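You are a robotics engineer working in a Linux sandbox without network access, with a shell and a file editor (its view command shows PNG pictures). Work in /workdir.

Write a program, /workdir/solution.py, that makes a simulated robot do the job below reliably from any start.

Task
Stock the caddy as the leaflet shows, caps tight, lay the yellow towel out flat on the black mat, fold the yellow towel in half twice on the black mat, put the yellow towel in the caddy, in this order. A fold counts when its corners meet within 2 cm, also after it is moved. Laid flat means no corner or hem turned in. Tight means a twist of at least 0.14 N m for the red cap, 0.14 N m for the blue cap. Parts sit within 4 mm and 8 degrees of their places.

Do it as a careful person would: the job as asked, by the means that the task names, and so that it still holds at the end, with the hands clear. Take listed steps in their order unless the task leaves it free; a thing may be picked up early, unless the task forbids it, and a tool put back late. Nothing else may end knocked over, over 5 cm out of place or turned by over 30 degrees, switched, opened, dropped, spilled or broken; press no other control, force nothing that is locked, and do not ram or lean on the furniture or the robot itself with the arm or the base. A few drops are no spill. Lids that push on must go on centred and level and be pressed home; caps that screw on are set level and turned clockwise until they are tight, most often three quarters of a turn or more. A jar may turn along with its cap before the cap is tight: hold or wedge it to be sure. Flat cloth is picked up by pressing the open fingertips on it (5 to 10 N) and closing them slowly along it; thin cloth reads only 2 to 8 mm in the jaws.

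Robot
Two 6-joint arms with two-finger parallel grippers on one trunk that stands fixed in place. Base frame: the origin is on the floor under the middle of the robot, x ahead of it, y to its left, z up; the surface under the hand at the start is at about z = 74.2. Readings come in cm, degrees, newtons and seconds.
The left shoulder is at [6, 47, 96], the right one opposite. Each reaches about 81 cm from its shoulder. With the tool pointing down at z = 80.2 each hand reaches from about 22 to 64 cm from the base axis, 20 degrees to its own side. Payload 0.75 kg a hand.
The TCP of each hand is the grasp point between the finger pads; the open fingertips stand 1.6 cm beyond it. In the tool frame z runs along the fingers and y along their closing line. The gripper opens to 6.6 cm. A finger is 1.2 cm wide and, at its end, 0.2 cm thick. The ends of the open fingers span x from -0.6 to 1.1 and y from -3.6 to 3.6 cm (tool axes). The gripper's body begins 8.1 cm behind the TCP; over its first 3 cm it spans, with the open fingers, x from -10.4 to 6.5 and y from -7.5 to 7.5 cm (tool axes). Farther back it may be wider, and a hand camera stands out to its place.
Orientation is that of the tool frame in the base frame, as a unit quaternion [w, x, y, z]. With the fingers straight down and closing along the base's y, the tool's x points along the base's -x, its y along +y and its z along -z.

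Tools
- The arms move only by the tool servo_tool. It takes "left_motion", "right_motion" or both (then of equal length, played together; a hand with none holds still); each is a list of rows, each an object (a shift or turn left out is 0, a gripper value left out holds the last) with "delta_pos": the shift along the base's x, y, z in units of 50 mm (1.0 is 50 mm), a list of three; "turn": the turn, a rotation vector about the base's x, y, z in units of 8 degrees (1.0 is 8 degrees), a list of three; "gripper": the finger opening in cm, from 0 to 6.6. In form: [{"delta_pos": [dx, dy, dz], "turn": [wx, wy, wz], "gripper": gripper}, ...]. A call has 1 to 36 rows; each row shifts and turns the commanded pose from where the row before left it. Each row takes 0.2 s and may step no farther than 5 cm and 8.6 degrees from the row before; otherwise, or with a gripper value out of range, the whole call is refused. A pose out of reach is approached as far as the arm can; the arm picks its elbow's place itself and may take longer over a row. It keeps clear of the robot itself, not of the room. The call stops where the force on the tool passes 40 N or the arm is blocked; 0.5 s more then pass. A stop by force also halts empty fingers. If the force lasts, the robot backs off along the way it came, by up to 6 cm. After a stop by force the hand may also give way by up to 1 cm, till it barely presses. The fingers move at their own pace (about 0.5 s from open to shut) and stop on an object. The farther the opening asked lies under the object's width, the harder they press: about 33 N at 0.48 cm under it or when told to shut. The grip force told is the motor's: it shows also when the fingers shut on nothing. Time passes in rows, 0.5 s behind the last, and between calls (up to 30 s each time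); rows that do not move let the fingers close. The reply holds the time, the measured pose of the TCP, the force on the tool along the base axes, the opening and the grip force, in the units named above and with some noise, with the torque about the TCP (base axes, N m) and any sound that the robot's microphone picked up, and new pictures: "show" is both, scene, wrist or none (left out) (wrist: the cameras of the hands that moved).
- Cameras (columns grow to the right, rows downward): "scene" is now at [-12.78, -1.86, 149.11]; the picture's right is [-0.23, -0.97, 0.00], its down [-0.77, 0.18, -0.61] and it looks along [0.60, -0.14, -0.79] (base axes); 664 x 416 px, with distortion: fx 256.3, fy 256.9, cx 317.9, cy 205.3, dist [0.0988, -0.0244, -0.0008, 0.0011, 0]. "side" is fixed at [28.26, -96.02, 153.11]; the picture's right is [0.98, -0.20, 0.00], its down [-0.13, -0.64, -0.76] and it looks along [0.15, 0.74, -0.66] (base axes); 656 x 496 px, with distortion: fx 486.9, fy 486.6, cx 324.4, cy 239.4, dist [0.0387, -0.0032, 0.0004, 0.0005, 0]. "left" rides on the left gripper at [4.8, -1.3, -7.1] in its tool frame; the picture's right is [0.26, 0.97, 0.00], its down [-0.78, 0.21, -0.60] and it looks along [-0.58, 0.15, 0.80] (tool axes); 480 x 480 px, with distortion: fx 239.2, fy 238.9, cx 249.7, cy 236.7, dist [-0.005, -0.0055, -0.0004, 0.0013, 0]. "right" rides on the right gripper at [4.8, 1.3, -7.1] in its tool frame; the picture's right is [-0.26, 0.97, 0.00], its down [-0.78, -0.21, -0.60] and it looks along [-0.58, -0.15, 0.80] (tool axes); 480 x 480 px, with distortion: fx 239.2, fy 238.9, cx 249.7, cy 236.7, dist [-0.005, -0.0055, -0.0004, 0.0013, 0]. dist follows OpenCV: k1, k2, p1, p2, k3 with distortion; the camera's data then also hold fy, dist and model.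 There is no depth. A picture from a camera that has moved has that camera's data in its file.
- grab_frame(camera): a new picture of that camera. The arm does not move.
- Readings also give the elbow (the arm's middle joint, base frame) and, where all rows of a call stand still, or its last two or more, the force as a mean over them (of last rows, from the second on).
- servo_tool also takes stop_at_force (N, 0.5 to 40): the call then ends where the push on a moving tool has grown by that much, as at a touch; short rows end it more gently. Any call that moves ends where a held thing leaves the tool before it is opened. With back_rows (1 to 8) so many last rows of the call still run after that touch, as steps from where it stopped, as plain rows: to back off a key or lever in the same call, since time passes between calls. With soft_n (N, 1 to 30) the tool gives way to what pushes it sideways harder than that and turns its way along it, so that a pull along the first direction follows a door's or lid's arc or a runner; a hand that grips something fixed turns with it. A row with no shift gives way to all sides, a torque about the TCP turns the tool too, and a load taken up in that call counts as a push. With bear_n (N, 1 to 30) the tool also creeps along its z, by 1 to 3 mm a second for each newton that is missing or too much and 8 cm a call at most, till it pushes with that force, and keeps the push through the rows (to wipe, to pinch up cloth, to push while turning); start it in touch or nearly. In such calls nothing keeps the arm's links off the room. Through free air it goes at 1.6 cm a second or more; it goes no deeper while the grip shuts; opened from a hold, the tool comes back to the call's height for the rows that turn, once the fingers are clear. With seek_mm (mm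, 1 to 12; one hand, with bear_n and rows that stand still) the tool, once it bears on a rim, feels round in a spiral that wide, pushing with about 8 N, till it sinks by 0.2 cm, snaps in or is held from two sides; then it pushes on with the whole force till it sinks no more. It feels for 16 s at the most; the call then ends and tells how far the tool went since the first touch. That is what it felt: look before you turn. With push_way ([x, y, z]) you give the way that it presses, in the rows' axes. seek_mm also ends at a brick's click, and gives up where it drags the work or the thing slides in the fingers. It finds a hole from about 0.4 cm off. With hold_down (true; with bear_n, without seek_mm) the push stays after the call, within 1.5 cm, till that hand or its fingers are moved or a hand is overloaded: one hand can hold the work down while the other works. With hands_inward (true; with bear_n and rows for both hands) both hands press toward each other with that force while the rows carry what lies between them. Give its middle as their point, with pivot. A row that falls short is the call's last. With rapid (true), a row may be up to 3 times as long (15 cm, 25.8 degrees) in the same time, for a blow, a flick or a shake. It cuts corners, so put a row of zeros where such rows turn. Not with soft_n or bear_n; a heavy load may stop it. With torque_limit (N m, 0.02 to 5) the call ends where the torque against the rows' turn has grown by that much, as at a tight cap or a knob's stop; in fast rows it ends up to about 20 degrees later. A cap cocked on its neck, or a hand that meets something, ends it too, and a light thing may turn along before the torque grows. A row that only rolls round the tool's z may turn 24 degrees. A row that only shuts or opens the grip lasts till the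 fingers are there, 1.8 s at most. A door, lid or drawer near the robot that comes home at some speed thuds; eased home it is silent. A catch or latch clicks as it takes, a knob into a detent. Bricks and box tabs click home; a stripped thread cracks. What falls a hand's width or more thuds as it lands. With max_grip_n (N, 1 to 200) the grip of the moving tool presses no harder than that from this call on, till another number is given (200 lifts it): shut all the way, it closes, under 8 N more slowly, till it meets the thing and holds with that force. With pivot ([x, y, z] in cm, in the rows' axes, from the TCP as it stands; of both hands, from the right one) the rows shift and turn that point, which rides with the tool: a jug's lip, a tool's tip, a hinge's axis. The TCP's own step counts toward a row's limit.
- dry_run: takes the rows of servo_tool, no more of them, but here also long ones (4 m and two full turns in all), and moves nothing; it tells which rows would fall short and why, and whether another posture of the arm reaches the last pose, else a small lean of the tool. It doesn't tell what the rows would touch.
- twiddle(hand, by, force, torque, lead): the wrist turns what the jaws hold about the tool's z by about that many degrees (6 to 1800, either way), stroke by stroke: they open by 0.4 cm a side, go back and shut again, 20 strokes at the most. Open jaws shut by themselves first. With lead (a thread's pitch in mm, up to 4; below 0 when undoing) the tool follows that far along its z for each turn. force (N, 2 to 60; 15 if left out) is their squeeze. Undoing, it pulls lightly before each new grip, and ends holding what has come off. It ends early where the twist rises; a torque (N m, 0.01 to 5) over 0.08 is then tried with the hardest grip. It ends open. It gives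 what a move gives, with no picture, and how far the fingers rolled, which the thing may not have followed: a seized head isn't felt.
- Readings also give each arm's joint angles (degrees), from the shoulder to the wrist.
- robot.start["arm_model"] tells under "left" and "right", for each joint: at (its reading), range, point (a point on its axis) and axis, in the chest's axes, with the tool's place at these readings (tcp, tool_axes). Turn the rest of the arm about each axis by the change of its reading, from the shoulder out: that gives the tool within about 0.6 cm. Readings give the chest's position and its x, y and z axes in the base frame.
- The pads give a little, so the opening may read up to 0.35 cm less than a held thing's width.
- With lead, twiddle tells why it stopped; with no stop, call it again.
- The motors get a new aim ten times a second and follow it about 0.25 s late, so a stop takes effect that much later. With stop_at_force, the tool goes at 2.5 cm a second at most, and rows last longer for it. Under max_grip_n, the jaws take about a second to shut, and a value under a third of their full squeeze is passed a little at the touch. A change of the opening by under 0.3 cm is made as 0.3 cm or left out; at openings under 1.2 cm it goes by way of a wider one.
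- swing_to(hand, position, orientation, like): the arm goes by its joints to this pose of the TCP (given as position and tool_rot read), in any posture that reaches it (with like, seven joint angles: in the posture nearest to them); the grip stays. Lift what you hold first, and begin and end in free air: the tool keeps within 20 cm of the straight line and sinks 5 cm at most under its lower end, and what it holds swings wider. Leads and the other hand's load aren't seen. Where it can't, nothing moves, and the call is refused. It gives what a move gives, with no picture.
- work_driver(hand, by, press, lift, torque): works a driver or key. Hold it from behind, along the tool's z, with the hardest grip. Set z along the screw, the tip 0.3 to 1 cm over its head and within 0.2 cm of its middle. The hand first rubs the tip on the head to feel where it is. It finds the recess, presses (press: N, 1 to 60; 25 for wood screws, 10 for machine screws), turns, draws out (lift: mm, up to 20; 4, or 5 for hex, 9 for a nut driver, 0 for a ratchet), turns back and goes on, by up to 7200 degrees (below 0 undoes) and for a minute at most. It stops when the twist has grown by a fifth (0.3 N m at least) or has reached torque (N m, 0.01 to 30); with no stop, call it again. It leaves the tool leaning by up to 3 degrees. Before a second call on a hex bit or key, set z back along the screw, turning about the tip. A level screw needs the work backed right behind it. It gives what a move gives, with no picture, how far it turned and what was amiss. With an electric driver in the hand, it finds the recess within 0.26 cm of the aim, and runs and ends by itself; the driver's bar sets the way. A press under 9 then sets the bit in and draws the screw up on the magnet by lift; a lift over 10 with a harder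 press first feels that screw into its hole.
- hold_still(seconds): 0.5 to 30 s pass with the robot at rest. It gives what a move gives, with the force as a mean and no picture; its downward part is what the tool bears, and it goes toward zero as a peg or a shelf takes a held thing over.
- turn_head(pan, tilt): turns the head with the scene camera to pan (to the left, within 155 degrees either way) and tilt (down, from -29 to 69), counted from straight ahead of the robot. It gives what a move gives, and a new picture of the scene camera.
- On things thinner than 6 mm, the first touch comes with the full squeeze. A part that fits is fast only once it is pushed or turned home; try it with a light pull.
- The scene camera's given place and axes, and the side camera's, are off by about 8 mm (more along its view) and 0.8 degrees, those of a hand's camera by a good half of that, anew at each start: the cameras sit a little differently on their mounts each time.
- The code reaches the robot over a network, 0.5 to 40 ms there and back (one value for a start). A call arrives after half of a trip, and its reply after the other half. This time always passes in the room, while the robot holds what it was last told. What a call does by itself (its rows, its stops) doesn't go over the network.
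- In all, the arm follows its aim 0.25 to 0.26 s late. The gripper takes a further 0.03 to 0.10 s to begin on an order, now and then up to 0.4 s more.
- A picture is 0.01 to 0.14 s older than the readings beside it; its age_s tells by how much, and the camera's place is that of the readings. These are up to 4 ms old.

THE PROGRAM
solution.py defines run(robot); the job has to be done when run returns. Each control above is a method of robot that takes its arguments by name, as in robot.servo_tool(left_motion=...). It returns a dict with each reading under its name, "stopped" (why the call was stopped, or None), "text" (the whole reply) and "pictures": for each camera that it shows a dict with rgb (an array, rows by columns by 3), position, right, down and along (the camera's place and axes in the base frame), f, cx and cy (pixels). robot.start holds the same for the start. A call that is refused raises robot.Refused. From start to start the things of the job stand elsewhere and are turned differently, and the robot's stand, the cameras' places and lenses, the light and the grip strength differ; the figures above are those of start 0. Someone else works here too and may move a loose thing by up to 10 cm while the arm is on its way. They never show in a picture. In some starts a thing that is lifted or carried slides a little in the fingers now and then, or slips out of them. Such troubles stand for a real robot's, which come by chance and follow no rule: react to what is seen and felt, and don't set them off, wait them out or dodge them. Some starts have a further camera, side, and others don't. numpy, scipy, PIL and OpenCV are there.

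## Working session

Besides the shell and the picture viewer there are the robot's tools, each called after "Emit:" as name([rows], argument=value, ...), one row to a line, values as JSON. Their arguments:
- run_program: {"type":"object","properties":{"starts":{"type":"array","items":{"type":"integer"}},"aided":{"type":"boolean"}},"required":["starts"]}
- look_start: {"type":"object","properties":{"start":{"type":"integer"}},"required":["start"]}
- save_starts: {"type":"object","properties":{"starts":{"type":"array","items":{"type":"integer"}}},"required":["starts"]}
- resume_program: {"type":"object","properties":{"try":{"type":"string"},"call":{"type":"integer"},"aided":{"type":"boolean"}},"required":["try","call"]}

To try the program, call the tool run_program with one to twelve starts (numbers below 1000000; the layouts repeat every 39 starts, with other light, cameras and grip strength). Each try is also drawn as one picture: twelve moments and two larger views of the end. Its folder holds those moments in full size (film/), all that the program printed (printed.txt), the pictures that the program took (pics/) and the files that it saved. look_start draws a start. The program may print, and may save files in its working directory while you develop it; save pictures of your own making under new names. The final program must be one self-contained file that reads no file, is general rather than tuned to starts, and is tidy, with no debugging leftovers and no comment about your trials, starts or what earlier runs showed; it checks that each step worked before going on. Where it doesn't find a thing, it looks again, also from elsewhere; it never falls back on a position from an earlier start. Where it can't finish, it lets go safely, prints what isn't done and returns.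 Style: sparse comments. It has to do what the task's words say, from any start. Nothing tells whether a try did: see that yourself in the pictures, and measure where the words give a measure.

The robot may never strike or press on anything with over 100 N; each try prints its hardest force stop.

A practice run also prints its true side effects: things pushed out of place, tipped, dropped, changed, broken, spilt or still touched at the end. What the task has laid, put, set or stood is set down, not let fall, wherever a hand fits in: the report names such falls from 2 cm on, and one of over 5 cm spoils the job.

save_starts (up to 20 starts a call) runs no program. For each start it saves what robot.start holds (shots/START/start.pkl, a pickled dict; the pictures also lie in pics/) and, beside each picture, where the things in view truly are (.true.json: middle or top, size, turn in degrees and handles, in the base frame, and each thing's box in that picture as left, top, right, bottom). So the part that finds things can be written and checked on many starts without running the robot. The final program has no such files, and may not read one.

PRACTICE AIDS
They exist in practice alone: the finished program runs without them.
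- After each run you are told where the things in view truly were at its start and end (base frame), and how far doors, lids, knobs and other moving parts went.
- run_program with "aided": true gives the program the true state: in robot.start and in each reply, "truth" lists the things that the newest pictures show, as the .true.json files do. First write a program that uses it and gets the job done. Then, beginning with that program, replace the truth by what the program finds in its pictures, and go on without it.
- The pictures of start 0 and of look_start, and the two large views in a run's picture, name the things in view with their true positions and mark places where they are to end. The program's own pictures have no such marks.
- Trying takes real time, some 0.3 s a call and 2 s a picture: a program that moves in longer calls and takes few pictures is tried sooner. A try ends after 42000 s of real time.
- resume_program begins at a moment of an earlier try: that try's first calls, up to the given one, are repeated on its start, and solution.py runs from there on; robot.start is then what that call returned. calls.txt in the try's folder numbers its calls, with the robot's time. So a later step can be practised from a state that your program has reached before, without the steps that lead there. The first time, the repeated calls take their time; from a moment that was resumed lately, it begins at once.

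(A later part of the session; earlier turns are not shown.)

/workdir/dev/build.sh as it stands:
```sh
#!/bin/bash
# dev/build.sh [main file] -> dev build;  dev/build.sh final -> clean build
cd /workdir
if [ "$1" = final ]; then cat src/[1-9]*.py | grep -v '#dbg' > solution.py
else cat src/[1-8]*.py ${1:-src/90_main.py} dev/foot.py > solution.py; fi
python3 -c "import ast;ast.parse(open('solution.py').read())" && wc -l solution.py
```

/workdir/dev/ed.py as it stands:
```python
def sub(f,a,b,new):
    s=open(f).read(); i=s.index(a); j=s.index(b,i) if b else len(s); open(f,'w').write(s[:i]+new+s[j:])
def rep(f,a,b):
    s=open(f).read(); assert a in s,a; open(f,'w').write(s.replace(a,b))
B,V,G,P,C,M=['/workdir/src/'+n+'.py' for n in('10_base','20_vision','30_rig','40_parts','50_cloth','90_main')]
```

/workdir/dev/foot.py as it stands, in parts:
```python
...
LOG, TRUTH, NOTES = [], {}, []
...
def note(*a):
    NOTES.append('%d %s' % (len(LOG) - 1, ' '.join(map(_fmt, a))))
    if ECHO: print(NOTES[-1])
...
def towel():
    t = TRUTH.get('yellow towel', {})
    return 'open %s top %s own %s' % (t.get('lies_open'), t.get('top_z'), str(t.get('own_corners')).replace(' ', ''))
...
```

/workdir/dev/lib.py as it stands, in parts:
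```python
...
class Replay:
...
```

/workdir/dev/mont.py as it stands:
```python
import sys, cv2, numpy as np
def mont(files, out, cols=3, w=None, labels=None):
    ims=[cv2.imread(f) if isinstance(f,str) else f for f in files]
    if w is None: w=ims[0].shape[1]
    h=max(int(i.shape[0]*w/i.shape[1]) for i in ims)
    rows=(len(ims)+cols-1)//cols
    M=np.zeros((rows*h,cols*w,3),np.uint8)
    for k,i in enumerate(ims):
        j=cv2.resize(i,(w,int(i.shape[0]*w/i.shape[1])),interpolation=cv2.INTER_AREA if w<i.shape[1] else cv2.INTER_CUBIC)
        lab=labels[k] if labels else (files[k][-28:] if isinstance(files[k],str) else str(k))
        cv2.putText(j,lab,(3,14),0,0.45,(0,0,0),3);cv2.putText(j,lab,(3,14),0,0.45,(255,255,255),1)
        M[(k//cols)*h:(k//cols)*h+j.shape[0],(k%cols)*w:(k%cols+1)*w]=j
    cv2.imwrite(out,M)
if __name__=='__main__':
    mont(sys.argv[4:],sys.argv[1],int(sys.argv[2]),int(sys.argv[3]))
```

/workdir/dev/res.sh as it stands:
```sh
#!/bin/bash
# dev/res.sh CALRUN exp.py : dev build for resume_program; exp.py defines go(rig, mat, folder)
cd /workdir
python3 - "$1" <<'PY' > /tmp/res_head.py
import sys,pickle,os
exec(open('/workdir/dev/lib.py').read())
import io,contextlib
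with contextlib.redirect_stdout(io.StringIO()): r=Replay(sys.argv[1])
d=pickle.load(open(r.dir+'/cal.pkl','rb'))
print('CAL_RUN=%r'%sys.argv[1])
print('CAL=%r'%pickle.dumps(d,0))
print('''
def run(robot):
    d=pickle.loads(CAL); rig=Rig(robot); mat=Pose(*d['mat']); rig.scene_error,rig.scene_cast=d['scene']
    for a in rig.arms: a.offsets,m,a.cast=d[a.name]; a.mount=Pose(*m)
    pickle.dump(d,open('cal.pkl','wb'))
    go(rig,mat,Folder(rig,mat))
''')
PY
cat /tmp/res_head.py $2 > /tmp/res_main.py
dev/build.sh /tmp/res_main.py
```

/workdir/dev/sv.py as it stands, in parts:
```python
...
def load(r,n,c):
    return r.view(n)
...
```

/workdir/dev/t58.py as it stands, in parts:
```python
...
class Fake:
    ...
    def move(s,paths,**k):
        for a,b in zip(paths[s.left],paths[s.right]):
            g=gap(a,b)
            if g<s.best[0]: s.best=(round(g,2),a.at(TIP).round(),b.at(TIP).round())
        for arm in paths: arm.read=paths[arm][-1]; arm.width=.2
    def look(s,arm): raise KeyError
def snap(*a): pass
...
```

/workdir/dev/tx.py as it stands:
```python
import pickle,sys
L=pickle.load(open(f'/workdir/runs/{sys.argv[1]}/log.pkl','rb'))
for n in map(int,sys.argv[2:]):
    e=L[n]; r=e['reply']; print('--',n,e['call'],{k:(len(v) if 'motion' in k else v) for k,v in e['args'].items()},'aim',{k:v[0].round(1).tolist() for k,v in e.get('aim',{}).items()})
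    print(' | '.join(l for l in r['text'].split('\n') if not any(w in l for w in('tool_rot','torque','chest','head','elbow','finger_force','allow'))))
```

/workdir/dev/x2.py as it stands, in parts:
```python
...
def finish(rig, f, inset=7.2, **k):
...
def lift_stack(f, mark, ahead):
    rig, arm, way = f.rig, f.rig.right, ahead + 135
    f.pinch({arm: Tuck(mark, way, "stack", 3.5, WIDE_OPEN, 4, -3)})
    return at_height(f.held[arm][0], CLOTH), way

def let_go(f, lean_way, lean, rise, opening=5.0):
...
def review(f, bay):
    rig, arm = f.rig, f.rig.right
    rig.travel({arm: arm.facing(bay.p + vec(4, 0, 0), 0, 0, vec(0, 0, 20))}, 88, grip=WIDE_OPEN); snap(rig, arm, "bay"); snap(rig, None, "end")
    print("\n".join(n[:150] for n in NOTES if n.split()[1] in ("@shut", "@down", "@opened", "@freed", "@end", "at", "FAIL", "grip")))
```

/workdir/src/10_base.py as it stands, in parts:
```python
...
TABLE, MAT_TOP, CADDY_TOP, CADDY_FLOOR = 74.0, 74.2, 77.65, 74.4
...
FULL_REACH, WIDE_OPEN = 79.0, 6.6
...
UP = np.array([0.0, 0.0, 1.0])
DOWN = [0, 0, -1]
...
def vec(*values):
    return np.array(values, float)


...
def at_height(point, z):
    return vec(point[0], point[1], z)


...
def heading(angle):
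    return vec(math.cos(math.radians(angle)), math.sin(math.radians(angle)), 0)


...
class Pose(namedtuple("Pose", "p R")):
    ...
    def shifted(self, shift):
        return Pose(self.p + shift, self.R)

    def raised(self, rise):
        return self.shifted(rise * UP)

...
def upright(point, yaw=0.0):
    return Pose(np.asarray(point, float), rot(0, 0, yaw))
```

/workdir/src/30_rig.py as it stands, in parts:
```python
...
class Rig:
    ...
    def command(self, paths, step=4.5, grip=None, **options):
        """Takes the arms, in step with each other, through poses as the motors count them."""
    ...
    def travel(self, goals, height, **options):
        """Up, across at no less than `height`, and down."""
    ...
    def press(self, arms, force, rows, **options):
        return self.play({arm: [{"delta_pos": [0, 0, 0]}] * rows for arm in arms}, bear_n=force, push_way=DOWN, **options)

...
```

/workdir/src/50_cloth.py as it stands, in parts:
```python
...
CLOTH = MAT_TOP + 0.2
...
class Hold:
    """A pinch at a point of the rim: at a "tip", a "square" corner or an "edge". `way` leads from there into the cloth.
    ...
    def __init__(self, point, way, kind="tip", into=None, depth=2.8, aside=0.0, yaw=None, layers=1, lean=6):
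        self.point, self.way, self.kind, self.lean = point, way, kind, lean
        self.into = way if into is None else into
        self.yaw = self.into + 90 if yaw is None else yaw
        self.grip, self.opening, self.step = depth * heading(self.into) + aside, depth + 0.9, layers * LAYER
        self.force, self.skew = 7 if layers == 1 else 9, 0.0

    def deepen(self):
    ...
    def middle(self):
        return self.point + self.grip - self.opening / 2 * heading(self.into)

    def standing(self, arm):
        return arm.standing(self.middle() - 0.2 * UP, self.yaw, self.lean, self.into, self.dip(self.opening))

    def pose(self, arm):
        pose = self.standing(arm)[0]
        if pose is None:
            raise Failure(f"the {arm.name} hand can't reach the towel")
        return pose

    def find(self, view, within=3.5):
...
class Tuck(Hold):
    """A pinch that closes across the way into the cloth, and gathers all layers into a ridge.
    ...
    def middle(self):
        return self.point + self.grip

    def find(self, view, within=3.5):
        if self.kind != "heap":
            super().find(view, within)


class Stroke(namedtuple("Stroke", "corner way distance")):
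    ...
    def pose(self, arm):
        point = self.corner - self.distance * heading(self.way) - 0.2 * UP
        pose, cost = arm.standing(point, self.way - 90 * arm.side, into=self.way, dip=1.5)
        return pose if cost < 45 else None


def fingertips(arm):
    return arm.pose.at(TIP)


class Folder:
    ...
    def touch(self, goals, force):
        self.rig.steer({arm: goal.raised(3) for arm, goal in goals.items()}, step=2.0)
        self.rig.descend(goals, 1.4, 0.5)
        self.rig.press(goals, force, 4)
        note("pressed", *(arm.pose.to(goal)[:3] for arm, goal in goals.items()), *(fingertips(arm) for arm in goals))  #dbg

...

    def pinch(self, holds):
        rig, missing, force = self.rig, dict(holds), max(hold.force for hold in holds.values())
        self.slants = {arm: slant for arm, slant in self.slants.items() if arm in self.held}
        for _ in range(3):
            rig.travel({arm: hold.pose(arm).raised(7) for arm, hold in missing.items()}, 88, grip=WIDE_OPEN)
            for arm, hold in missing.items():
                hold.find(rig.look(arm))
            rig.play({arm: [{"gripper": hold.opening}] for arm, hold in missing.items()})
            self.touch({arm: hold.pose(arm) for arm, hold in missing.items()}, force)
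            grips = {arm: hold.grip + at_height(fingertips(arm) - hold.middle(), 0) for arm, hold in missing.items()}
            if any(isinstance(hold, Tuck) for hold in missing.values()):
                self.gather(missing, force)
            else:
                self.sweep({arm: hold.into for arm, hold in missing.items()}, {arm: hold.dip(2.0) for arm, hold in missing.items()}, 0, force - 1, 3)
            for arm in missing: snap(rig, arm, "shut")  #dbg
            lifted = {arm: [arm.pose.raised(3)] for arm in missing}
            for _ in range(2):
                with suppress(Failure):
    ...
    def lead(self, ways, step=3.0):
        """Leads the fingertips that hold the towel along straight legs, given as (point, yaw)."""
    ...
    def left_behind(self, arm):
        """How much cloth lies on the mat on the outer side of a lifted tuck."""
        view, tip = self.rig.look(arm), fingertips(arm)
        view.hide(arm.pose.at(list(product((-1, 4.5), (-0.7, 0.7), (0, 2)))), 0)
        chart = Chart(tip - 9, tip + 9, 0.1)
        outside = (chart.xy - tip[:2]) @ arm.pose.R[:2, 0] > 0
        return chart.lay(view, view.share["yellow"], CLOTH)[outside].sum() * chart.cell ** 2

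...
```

View /workdir/v/a.png

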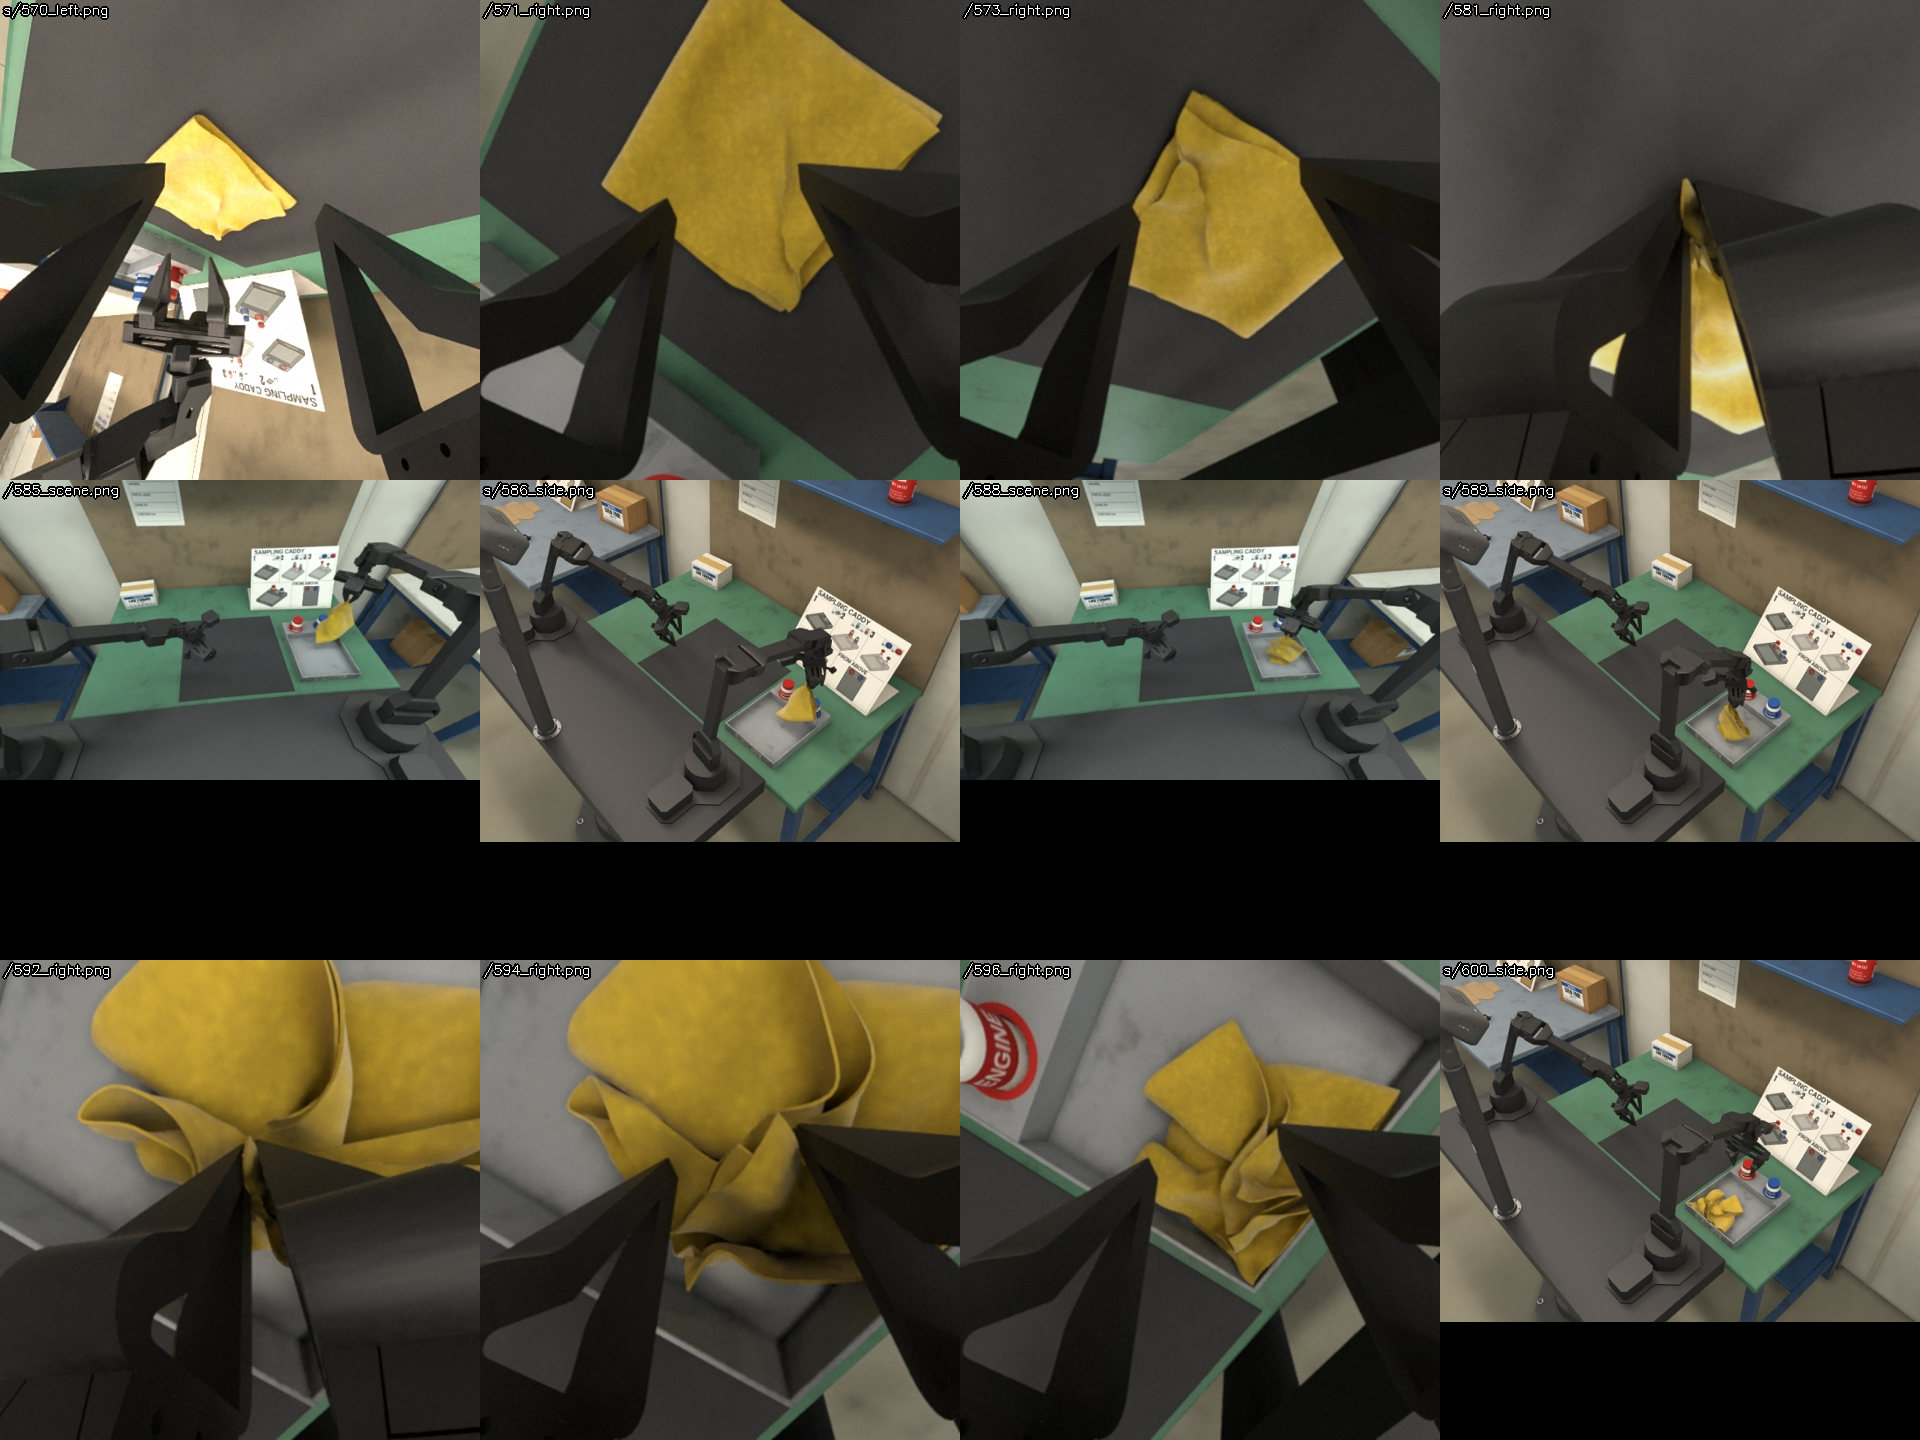

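```bash
cd /workdir && grep -E "@(freed|anchored|swept|ironed)" runs/044_start10/notes.txt | cut -c1-200; cat > dev/e22_.py <<'E'
def go(rig, mat, f):
    mark, ahead = finish(rig, f)
    arm, bay, length = rig.right, upright(vec(38.2, -44.5, CADDY_FLOOR)), 20.0
    start, way = lift_stack(f, mark, ahead)
    slope, yaw = heading(-45), 135
    f.lead({arm: [(start + heading(way) + 7 * UP, None), (start + 7 * heading(way) + (length + 7) * UP, None)]}, 2.0)
    f.lead({arm: [(bay.p - 11 * slope + (length + 7) * UP, yaw)] + [(bay.p - 11 * slope + (length + 2) * UP, yaw)] * 2}, 2.0)
    snap(rig, None, "hang")
    f.lead({arm: [(bay.p + by * slope + height * UP, yaw) for by, height in ((-10, length), (-3.5, length - 2.5), (2.5, length - 7))]}, 1.5)
    snap(rig, None, "half")
    f.lead({arm: [(bay.p + by * slope + height * UP, yaw) for by, height in ((7.5, 7), (10, 2.5))]}, 1.5)
    let_go(f, -45, 0, 0.5)
    review(f, bay)
    goal = arm.standing(bay.p + 9.5 * slope + 0.5 * UP, 45, 0)[0]
    rig.travel({arm: goal.raised(7)}, 82, grip=0); snap(rig, arm, "above")
    f.touch({arm: goal}, 8); snap(rig, arm, "pressed")
    rig.press([arm], 8, 30); snap(rig, arm, "pressed")
    rig.move({arm: [arm.pose.raised(8)]}, step=2.0); snap(rig, arm, "patted")
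    print("\n".join(n[:150] for n in NOTES[-6:]))
E
cat dev/x2.py dev/e22_.py > dev/e22.py && dev/res.sh 042_start10 dev/e22.py
```

```text
7 @freed left open 0.23 top 80.2 own [[50.2,-22.0,75.0],[47.8,-21.7,80.2],[47.1,-20.7,79.4],[49.9,-22.4,74.8]]
21 @freed right open 0.29 top 76.3 own [[50.2,-22.0,74.5],[52.2,-25.0,74.3],[52.2,-24.6,75.3],[49.9,-22.5,74.4]]
27 @anchored right open 0.29 top 76.2 own [[50.2,-22.0,74.5],[52.2,-25.0,74.3],[52.1,-24.5,75.2],[49.9,-22.5,74.5]]
29 @swept right open 0.29 top 76.4 own [[50.3,-22.0,74.4],[52.3,-25.5,74.3],[53.6,-24.5,74.9],[49.9,-22.5,74.3]]
31 @ironed right open 0.29 top 76.2 own [[50.3,-22.1,74.4],[52.3,-25.4,74.3],[53.1,-24.8,74.8],[49.9,-22.5,74.4]]
33 @ironed right open 0.29 top 76.2 own [[50.3,-22.1,74.4],[52.3,-25.4,74.3],[53.1,-24.8,74.8],[49.9,-22.5,74.4]]
1836 solution.py
```

Emit:
resume_program(try="043_start10", call=503, aided=true)

```text
start 10: the program ran to its end; ended at 711 s after 58 calls; force stops 0; side effects: none; picture: runs/046_start10/film.png
truly, at the start (base frame, cm): red sample bottle middle [35.8, 30.6, 78.3], turned -122.0 degrees; blue sample bottle middle [26.2, 40.3, 78.3], turned 93.0 degrees; red cap middle [39.5, 40.9, 74.8], turned 38.0 degrees; blue cap middle [34.9, 22.8, 74.8], turned 152.0 degrees; yellow towel middle [56.1, 29.8, 76.0], its own corners [[50.7, 27.7, 74.1], [54.9, 18.0, 74.1], [56.7, 20.4, 75.0], [50.5, 41.0, 74.1]], 20% lying open; black mat top [44.5, -8.0, 74.2], turned -90.0 degrees; caddy top [38.0, -44.5, 74.4], turned -90.0 degrees
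truly, at the end (base frame, cm): red sample bottle middle [52.7, -38.7, 78.7], turned 13.0 degrees; blue sample bottle middle [52.6, -50.3, 78.7], turned 173.0 degrees; red cap middle [52.7, -38.7, 82.5], turned 141.0 degrees; blue cap middle [52.6, -50.3, 82.5], turned -104.0 degrees; yellow towel middle [36.9, -38.2, 76.5], its own corners [[43.3, -31.1, 77.1], [44.8, -52.2, 74.5], [45.6, -52.4, 74.5], [42.4, -32.7, 77.2]], 24% lying open; black mat top [44.5, -8.0, 74.2], turned -90.0 degrees; caddy top [38.2, -44.5, 74.4], turned -90.0 degrees; caddy middle [41.7, -44.5, 75.8], turned -90.0 degrees; leaflet middle [78.8, -42.5, 87.3], turned -94.0 degrees
4 @down left open 0.26 top 80.3 own [[50.1,-22.0,75.0],[44.9,-18.5,80.3],[44.2,-17.6,79.4],[49.9,-22.4,74.8]]
7 @freed left open 0.25 top 80.2 own [[50.1,-22.0,75.0],[45.5,-19.4,80.2],[44.9,-18.5,79.4],[49.9,-22.4,74.8]]
11 at [44.81 -17.29 76.28] [44.87 -17.35 74.40]
13 @down right open 0.25 top 78.7 own [[50.1,-22.0,75.0],[45.8,-18.1,78.7],[44.8,-17.5,77.9],[49.9,-22.4,74.8]]
16 @opened right open 0.25 top 79.0 own [[50.1,-22.0,75.0],[48.0,-20.2,78.9],[46.1,-20.3,79.0],[49.9,-22.4,74.8]]
19 @freed right open 0.25 top 76.4 own [[50.2,-22.0,74.5],[50.5,-22.4,74.4],[50.4,-21.9,75.8],[49.9,-22.5,74.3]]
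28 @shut right open 0.24 top 76.9 own [[50.1,-21.2,76.0],[50.2,-21.6,76.0],[49.4,-21.5,76.9],[50.2,-21.2,74.4]]
29 grip [-1.27 1.22 0.00] 0.74 3.80
38 at [45.36 -51.55 74.99]
39 @down right open 0.22 top 80.0 own [[43.3,-31.1,77.1],[46.2,-51.8,76.1],[45.3,-52.0,77.5],[42.3,-32.7,77.1]]
41 @opened right open 0.23 top 79.8 own [[43.3,-31.1,77.1],[45.0,-52.1,74.5],[45.3,-52.3,75.7],[42.3,-32.7,77.1]]
43 @freed right open 0.23 top 79.8 own [[43.3,-31.1,77.1],[45.0,-52.1,74.5],[45.3,-52.3,75.7],[42.3,-32.7,77.1]]
47 @end  open 0.23 top 79.8 own [[43.3,-31.1,77.1],[45.0,-52.1,74.5],[45.3,-52.3,75.7],[42.3,-32.7,77.1]]
47 @end  open 0.23 top 79.8 own [[43.3,-31.1,77.1],[45.0,-52.1,74.5],[45.3,-52.3,75.7],[42.3,-32.7,77.1]]
49 @above right open 0.23 top 79.8 own [[43.3,-31.1,77.1],[45.0,-52.1,74.5],[45.3,-52.3,75.7],[42.3,-32.7,77.1]]
53 pressed [-0.12 0.11 0.20] [45.04 -51.33 74.70]
54 @pressed right open 0.24 top 79.9 own [[43.3,-31.1,77.1],[44.9,-52.1,74.4],[45.3,-52.5,74.5],[42.3,-32.7,77.1]]
56 @pressed right open 0.24 top 79.9 own [[43.3,-31.1,77.2],[44.9,-52.1,74.4],[45.3,-52.5,74.5],[42.4,-32.7,77.2]]
58 @patted right open 0.24 top 79.8 own [[43.3,-31.1,77.1],[44.8,-52.2,74.5],[45.6,-52.4,74.5],[42.4,-32.7,77.2]]
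```

```bash
cd /workdir; grep -E "find|pressed|grip|led" runs/046_start10/notes.txt | cut -c1-200; ls runs/046_start10/pics | grep png | tr '\n' ' '; python3 - <<'E'
exec(open('/workdir/dev/lib.py').read())
import glob
fs=sorted(glob.glob('runs/046_start10/pics/*_right.png'))
print(fs)
E
python3 dev/tx.py 046_start10 26 | head -20; python3 dev/tx.py 046_start10 27 | head; python3 dev/tx.py 045_start10 26 | head; python3 dev/tx.py 045_start10 27 | head
```

```text
1 led [45.68 -7.56 77.86] [44.93 -17.11 77.98] 0.22 0.26
10 led [45.71 -18.02 77.68] 0.26
21 find stack [50.90 -22.60 74.40] [0.80 -0.30 0.00] 1.75 97.19 [-1.29 1.33 0.00]
26 pressed [-0.02 0.10 -0.19] [49.63 -21.38 74.39]
29 grip [-1.27 1.22 0.00] 0.74 3.80
30 led [45.17 -17.05 98.98] 0.74
31 led [30.91 -36.69 96.07] 0.74
34 led [39.89 -46.37 86.79] 0.74
37 led [45.18 -51.36 76.23] 0.74
53 pressed [-0.12 0.11 0.20] [45.04 -51.33 74.70]
54 @pressed right open 0.24 top 79.9 own [[43.3,-31.1,77.1],[44.9,-52.1,74.4],[45.3,-52.5,74.5],[42.3,-32.7,77.1]]
56 @pressed right open 0.24 top 79.9 own [[43.3,-31.1,77.2],[44.9,-52.1,74.4],[45.3,-52.5,74.5],[42.4,-32.7,77.2]]
556_left.png 559_left.png 564_left.png 565_right.png 567_left.png 568_right.png 570_left.png 571_right.png 573_right.png 580_right.png 585_scene.png 586_side.png 588_scene.png 589_side.png 592_right.png 594_right.png 596_right.png 598_right.png 599_scene.png 600_side.png 602_right.png 607_right.png 609_right.png 611_right.png ['runs/046_start10/pics/565_right.png', 'runs/046_start10/pics/568_right.png', 'runs/046_start10/pics/571_right.png', 'runs/046_start10/pics/573_right.png', 'runs/046_start10/pics/580_right.png', 'runs/046_start10/pics/592_right.png', 'runs/046_start10/pics/594_right.png', 'runs/046_start10/pics/596_right.png', 'runs/046_start10/pics/598_right.png',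 'runs/046_start10/pics/602_right.png', 'runs/046_start10/pics/607_right.png', 'runs/046_start10/pics/609_right.png', 'runs/046_start10/pics/611_right.png']
-- 26 servo_tool {'right_motion': 4, 'bear_n': 9, 'push_way': [0, 0, -1]} aim {'left': [35.4, 2.9, 88.6], 'right': [48.6, -20.8, 76.0]}
clock: 669.1 | left_position: [35.67, 3.07, 88.28] | left_ft_force: [3.2, -4.0, -2.9] | left_mean force: [3.06, -4.28, -2.89] | left_grip_width: 6.59 | left_joint angles: [55.7, 25.3, 0.0, 92.9, 1.1, 37.0, -1.4] | right_position: [48.99, -20.95, 75.81] | right_ft_force: [-8.9, -5.9, 16.4] | right_mean force: [-6.87, -4.28, 11.69] | right_grip_width: 6.44 | right_joint angles: [32.6, 45.8, 0.0, 78.5, -4.1, 56.3, -101.8]
-- 27 servo_tool {'right_motion': 2, 'bear_n': 9, 'push_way': [0, 0, -1], 'max_grip_n': 200} aim {'left': [35.4, 2.9, 88.6], 'right': [48.6, -20.8, 75.8]}
clock: 674.9 | left_position: [35.66, 3.03, 88.38] | left_ft_force: [2.4, -3.5, -2.8] | left_mean force: [2.6, -3.77, -1.95] | left_grip_width: 6.59 | left_joint angles: [55.8, 25.2, 0.0, 92.9, 1.1, 37.0, -1.4] | right_position: [49.15, -20.75, 75.77] | right_ft_force: [-4.6, -3.3, 10.9] | right_mean force: [-5.63, -2.99, 11.53] | right_grip_width: 0.78 | right_joint angles: [32.6, 46.0, 0.0, 78.1, -4.1, 56.1, -101.6]
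-- 26 servo_tool {'right_motion': 4, 'bear_n': 9, 'push_way': [0, 0, -1]} aim {'left': [35.3, 2.8, 88.6], 'right': [48.6, -20.7, 76.0]}
clock: 673.4 | left_position: [35.61, 3.03, 88.34] | left_ft_force: [2.8, -4.3, -2.5] | left_mean force: [3.33, -4.34, -2.47] | left_grip_width: 6.59 | left_joint angles: [55.7, 25.2, 0.0, 92.9, 1.6, 37.1, -1.8] | right_position: [49.07, -20.73, 75.79] | right_ft_force: [-3.3, -2.4, 17.2] | right_mean force: [-3.21, -1.48, 11.23] | right_grip_width: 6.59 | right_joint angles: [32.6, 45.7, 0.0, 78.6, -3.8, 55.6, -102.1]
-- 27 servo_tool {'right_motion': 2, 'bear_n': 9, 'push_way': [0, 0, -1], 'max_grip_n': 200} aim {'left': [35.3, 2.8, 88.6], 'right': [48.6, -20.7, 75.8]}
clock: 679.1 | left_position: [35.64, 3.05, 88.42] | left_ft_force: [2.4, -3.4, -2.3] | left_mean force: [2.68, -3.63, -1.72] | left_grip_width: 6.59 | left_joint angles: [55.6, 25.1, 0.0, 92.9, 1.7, 37.1, -1.8] | right_position: [49.09, -20.86, 75.8] | right_ft_force: [-8.2, -3.2, 12.2] | right_mean force: [-7.99, -4.83, 12.05] | right_grip_width: 0.41 | right_joint angles: [32.4, 45.8, 0.0, 78.6, -3.7, 55.8, -102.2]
```

```bash
cd /workdir && python3 - <<'E'
exec(open('/workdir/dev/lib.py').read())
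fs=['runs/045_start10/pics/573_right.png','runs/045_start10/pics/581_right.png']+['runs/046_start10/pics/'+f for f in ['573_right.png','580_right.png','586_side.png','598_right.png']]
ims=[]
for k,f in enumerate(fs):
    im=cv2.imread(f)
    if k in (0,2): im=im[50:290,110:350]
    if k in (1,3): im=im[130:330,140:340]
    if k==4: im=im[130:400,330:600]
    ims.append(cv2.resize(im,(520,520),interpolation=cv2.INTER_CUBIC))
cv2.imwrite('v/a.png',np.vstack([np.hstack(ims[:3]),np.hstack(ims[3:])]))
E
```

```text
(no output)
```

View /workdir/v/a.png

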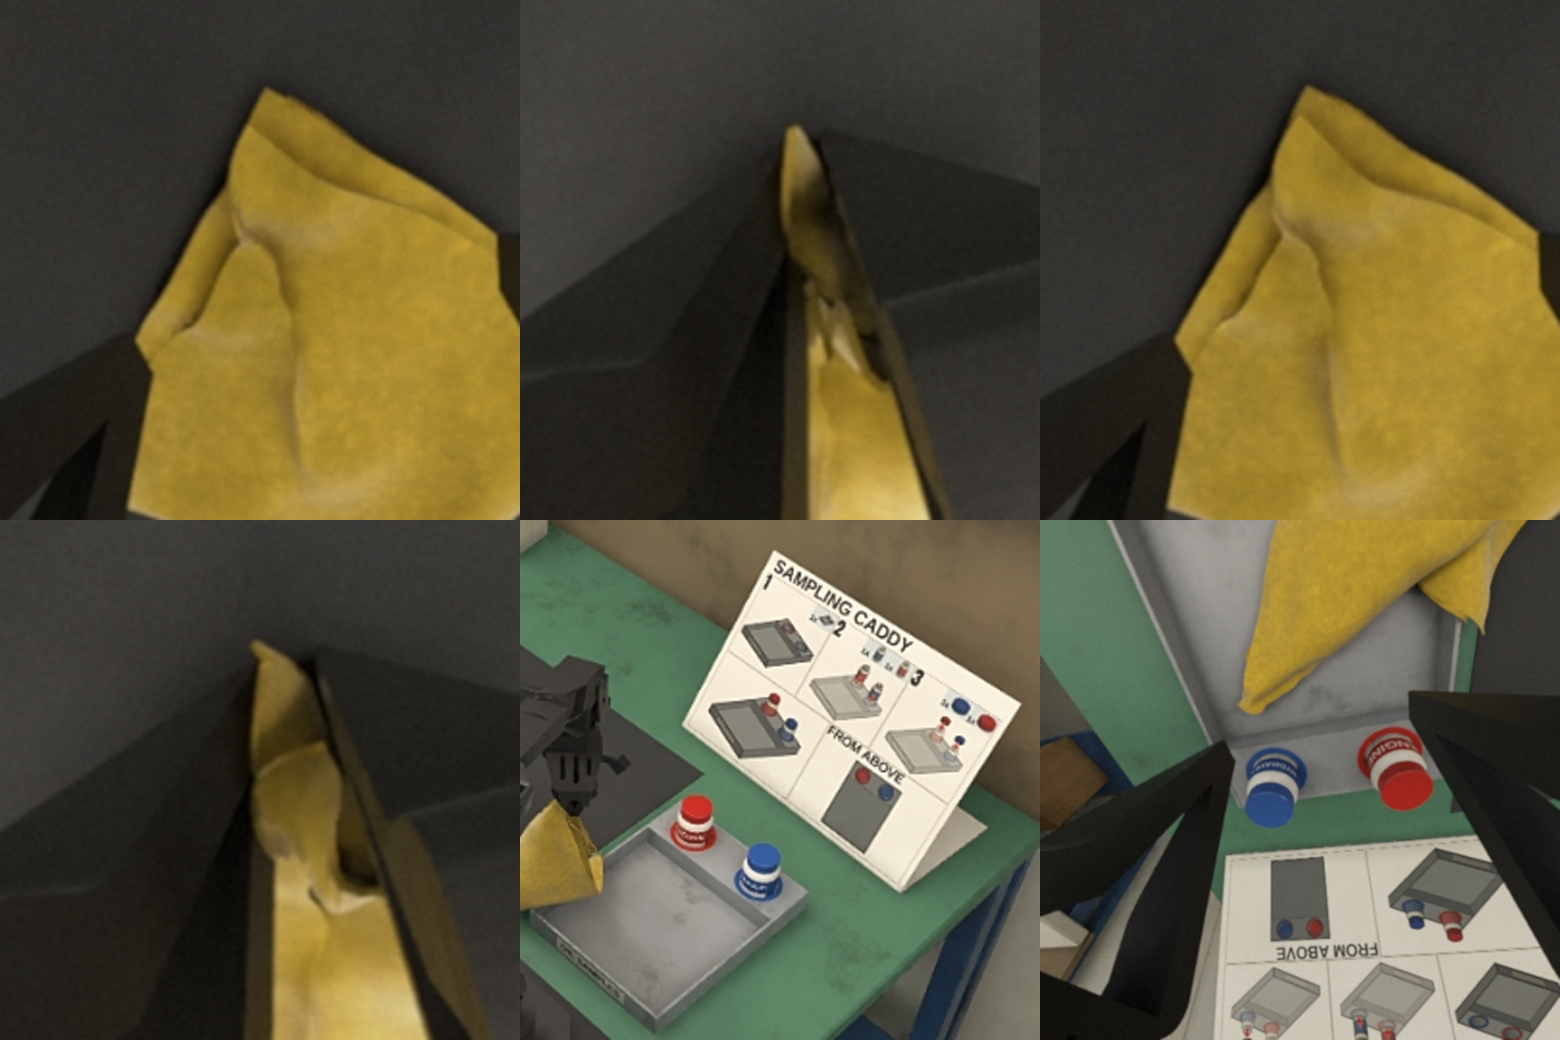

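```bash
cd /workdir && cp src/50_cloth.py dev/cloth_v12.py && python3 - <<'E'
exec(open('/workdir/dev/ed.py').read())
rep(C,'''            self.touch({arm: hold.pose(arm) for arm, hold in missing.items()}, force)
''','''            self.touch({arm: hold.pose(arm) for arm, hold in missing.items()}, 2 if any(hold.slide for hold in missing.values()) else force)
            for arm, hold in missing.items():
                if hold.slide:
                    self.funnel(arm, hold)
''')
rep(C,'''    def pinch(self, holds):
''','''    def funnel(self, arm, hold):
        """Slides the open fingers on along the mat, so that they meet the edges of all layers and line them up."""
        goal = hold.middle() + hold.slide * heading(hold.way)
        for _ in range(3):
            rest = at_height(goal - fingertips(arm), 0)
            if rest @ heading(hold.way) < 0.3:
                break
            self.rig.command({arm: [arm.aim.shifted(rest)] * 3}, 0.4, bear_n=2, push_way=DOWN)
            note("funnel", fingertips(arm) - goal)  #dbg
        snap(self.rig, arm, "funnelled")  #dbg

    def pinch(self, holds):
''')
rep(C,'''        self.force, self.skew = 7 if layers == 1 else 9, 0.0
''','''        self.force, self.skew, self.slide = 7 if layers == 1 else 9, 0.0, 0.0
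''')
E
cat > dev/e23_.py <<'E'
def go(rig, mat, f):
    mark, ahead = finish(rig, f)
    arm, bay, length = rig.right, upright(vec(38.2, -44.5, CADDY_FLOOR)), 19.0
    way = ahead + 135
    hold = Tuck(mark, way, "stack", 3.5, WIDE_OPEN, 4, -3); hold.slide = 2.2
    f.pinch({arm: hold})
    start = at_height(f.held[arm][0], CLOTH)
    slope, yaw = heading(-45), 135
    f.lead({arm: [(start + heading(way) + 7 * UP, None)]}, 2.0); note("@peeled", f.left_behind(arm), towel())
    f.lead({arm: [(start + 7 * heading(way) + (length + 7) * UP, None)]}, 2.0)
    f.lead({arm: [(bay.p - 11 * slope + (length + 7) * UP, yaw)] + [(bay.p - 11 * slope + (length + 2) * UP, yaw)] * 2}, 2.0)
    snap(rig, None, "hang")
    f.lead({arm: [(bay.p + by * slope + height * UP, yaw) for by, height in ((-10, length), (-3.5, length - 2.5), (2.5, length - 7))]}, 1.5)
    snap(rig, None, "half")
    f.lead({arm: [(bay.p + by * slope + height * UP, yaw) for by, height in ((7, 7), (9, 2.5))]}, 1.5)
    let_go(f, -45, 0, 0.5)
    review(f, bay)
    rig.travel({arm: arm.standing(bay.p + 9 * slope + 8 * UP, 135, 0)[0]}, 82, grip=WIDE_OPEN)
    tip = Hold(bay.p + 11 * slope, 135); tip.find(rig.look(arm))
    for back in (2.8, 1.2):
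        goal = arm.standing(tip.point - back * slope + 0.5 * UP, 45, 0)[0]
        rig.travel({arm: goal.raised(5)}, 80, grip=0)
        f.touch({arm: goal}, 8); rig.press([arm], 8, 10); snap(rig, arm, "pressed")
        rig.move({arm: [arm.pose.raised(7)]}, step=2.0); snap(rig, arm, "patted")
    print("\n".join(n[:150] for n in NOTES if n.split()[1] in ("funnel", "@funnelled", "@pressed", "@patted", "find", "@peeled")))
E
sed -i 's/if n.split()\[1\] in ("@shut", "@down", "@opened", "@freed", "@end", "at", "FAIL", "grip")/if n.split()[1] in ("@shut", "@end", "FAIL", "grip")/' dev/x2.py
cat dev/x2.py dev/e23_.py > dev/e23.py && dev/res.sh 042_start10 dev/e23.py
```

```text
1856 solution.py
```

Emit:
resume_program(try="043_start10", call=503, aided=true)

```text
start 10: the program ran to its end; ended at 728 s after 73 calls; force stops 0; side effects: none; picture: runs/047_start10/film.png
truly, at the start (base frame, cm): red sample bottle middle [35.8, 30.6, 78.3], turned -122.0 degrees; blue sample bottle middle [26.2, 40.3, 78.3], turned 93.0 degrees; red cap middle [39.5, 40.9, 74.8], turned 38.0 degrees; blue cap middle [34.9, 22.8, 74.8], turned 152.0 degrees; yellow towel middle [56.1, 29.8, 76.0], its own corners [[50.7, 27.7, 74.1], [54.9, 18.0, 74.1], [56.7, 20.4, 75.0], [50.5, 41.0, 74.1]], 20% lying open; black mat top [44.5, -8.0, 74.2], turned -90.0 degrees; caddy top [38.0, -44.5, 74.4], turned -90.0 degrees
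truly, at the end (base frame, cm): red sample bottle middle [52.7, -38.6, 78.7], turned 13.0 degrees; blue sample bottle middle [52.6, -50.3, 78.7], turned 173.0 degrees; red cap middle [52.7, -38.6, 82.5], turned 141.0 degrees; blue cap middle [52.6, -50.3, 82.5], turned -104.0 degrees; yellow towel middle [39.4, -45.6, 75.8], its own corners [[46.8, -51.4, 74.5], [47.0, -52.6, 74.5], [47.4, -51.1, 74.6], [45.0, -50.8, 74.5]], 19% lying open; black mat top [44.5, -8.0, 74.2], turned -90.0 degrees; caddy top [38.2, -44.5, 74.4], turned -90.0 degrees; caddy middle [41.7, -44.5, 75.8], turned -90.0 degrees; leaflet middle [78.8, -42.5, 87.3], turned -94.0 degrees
32 @shut right open 0.21 top 79.1 own [[47.9,-19.7,76.1],[47.9,-20.2,76.4],[48.3,-19.2,77.5],[47.0,-18.5,74.3]]
33 grip [-3.59 3.75 0.00] 0.70 24.20
53 @end  open 0.18 top 79.6 own [[46.8,-51.7,75.7],[46.6,-52.3,75.2],[47.4,-51.0,76.7],[45.1,-50.8,74.5]]
21 find stack [50.80 -22.70 74.40] [0.70 -0.40 0.00] 0.31 96.26 [-1.22 1.25 0.00]
27 funnel [1.52 -1.52 0.02]
28 funnel [0.50 -0.89 -0.01]
29 funnel [-0.77 0.98 -0.02]
30 @funnelled right open 0.24 top 77.3 own [[49.5,-19.7,74.3],[48.7,-20.8,74.3],[48.9,-20.5,76.3],[48.8,-20.5,74.3]]
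35 @peeled 0.00 open 0.19 top 83.9 own [[47.3,-20.2,80.7],[47.5,-20.7,81.1],[47.8,-19.7,82.1],[46.2,-19.2,79.0]]
55 find tip [46.68 -52.38 74.40] [0.70 -0.10 0.00] -7.00 73.90 [-1.98 1.98 0.00]
62 @pressed right open 0.19 top 78.7 own [[46.8,-51.3,74.5],[47.1,-52.5,74.5],[47.8,-50.4,74.7],[45.0,-50.8,74.4]]
64 @patted right open 0.19 top 78.8 own [[46.8,-51.4,74.5],[46.9,-52.6,74.5],[47.4,-51.3,74.7],[44.9,-50.8,74.5]]
71 @pressed right open 0.19 top 78.6 own [[46.8,-51.3,74.4],[47.0,-52.6,74.5],[47.7,-50.5,74.6],[45.0,-50.8,74.4]]
73 @patted right open 0.19 top 78.8 own [[46.8,-51.4,74.5],[47.0,-52.6,74.5],[47.4,-51.1,74.6],[45.0,-50.8,74.5]]
```

```bash
cd /workdir; grep -E "led|pressed \[" runs/047_start10/notes.txt | cut -c1-120; python3 - <<'E'
exec(open('/workdir/dev/lib.py').read())
r=Replay('047_start10')
L=pickle.load(open('runs/047_start10/log.pkl','rb'))
for n in range(24,36):
    e=L[n]; print(n,e['call'],np.round(e['reply'].get('right_position',[0]),2), np.round(e.get('aim',{}).get('right',[[0]])[0],2), e['reply'].get('right_grip_width'), e['reply'].get('right_mean force'), e['reply'].get('clock'))
import glob
fs=sorted(glob.glob('runs/047_start10/pics/*_right.png'))
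print([f[-13:-10] for f in fs])
sel=[fs[k] for k in (4,5,6,7,8,9,10,11,15)]
sel.append(sorted(glob.glob('runs/047_start10/pics/*_side.png'))[-1])
mont(sel,'v/a.png',5,380,[f[-14:] for f in sel])
E
```

```text
1 led [45.68 -7.56 77.86] [44.93 -17.11 77.98] 0.22 0.26
10 led [45.76 -18.10 77.65] 0.26
26 pressed [-0.03 0.04 -0.18] [49.61 -21.48 74.38]
30 @funnelled right open 0.24 top 77.3 own [[49.5,-19.7,74.3],[48.7,-20.8,74.3],[48.9,-20.5,76.3],[48.8,-20.5,74.3]]
34 led [45.93 -19.31 79.15] 0.70
35 @peeled 0.00 open 0.19 top 83.9 own [[47.3,-20.2,80.7],[47.5,-20.7,81.1],[47.8,-19.7,82.1],[46.2,-19.2,79.0]]
36 led [42.18 -14.73 98.27] 0.70
37 led [30.96 -36.95 95.30] 0.70
40 led [39.96 -46.27 85.88] 0.70
43 led [44.46 -50.82 76.43] 0.70
60 pressed [-0.08 -0.06 -0.10] [44.79 -50.34 74.99]
69 pressed [-0.01 0.08 -0.06] [45.85 -51.62 74.96]
24 servo_tool [ 48.9  -21.06  77.1 ] [ 48.48 -20.98  76.9 ] 6.59 None 666.5
25 servo_tool [ 48.93 -21.06  76.05] [ 48.51 -20.94  75.94] 6.59 None 667.2
26 servo_tool [ 48.97 -21.06  75.8 ] [ 48.51 -20.94  75.94] 6.51 [-0.52, 0.06, 4.82] 668.6
27 servo_tool [ 48.84 -21.03  75.83] [ 46.88 -19.39  75.8 ] 6.55 [12.9, 1.75, 6.67] 670.7
28 servo_tool [ 47.83 -20.4   75.8 ] [ 45.36 -17.87  75.83] 6.59 [11.84, -1.88, 6.59] 672.8
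29 servo_tool [ 46.55 -18.55  75.8 ] [ 44.85 -16.97  75.8 ] 6.59 [0.68, -5.01, 5.68] 674.3
30 grab_frame [0] [0] None None None
31 servo_tool [ 46.19 -18.2   75.79] [ 44.85 -16.97  75.8 ] 0.78 [-4.08, -6.65, 10.33] 676.6
32 grab_frame [0] [0] None None None
33 servo_tool [ 46.07 -18.78  76.64] [ 46.2  -18.19  78.8 ] 0.7 None 678.2
34 servo_tool [ 45.41 -18.92  80.63] [ 45.32 -18.21  82.87] 0.7 None 679.6
35 grab_frame [0] [0] None None None
['565', '568', '571', '573', '582', '585', '588', '598', '600', '602', '604', '608', '615', '617', '624', '626']
```

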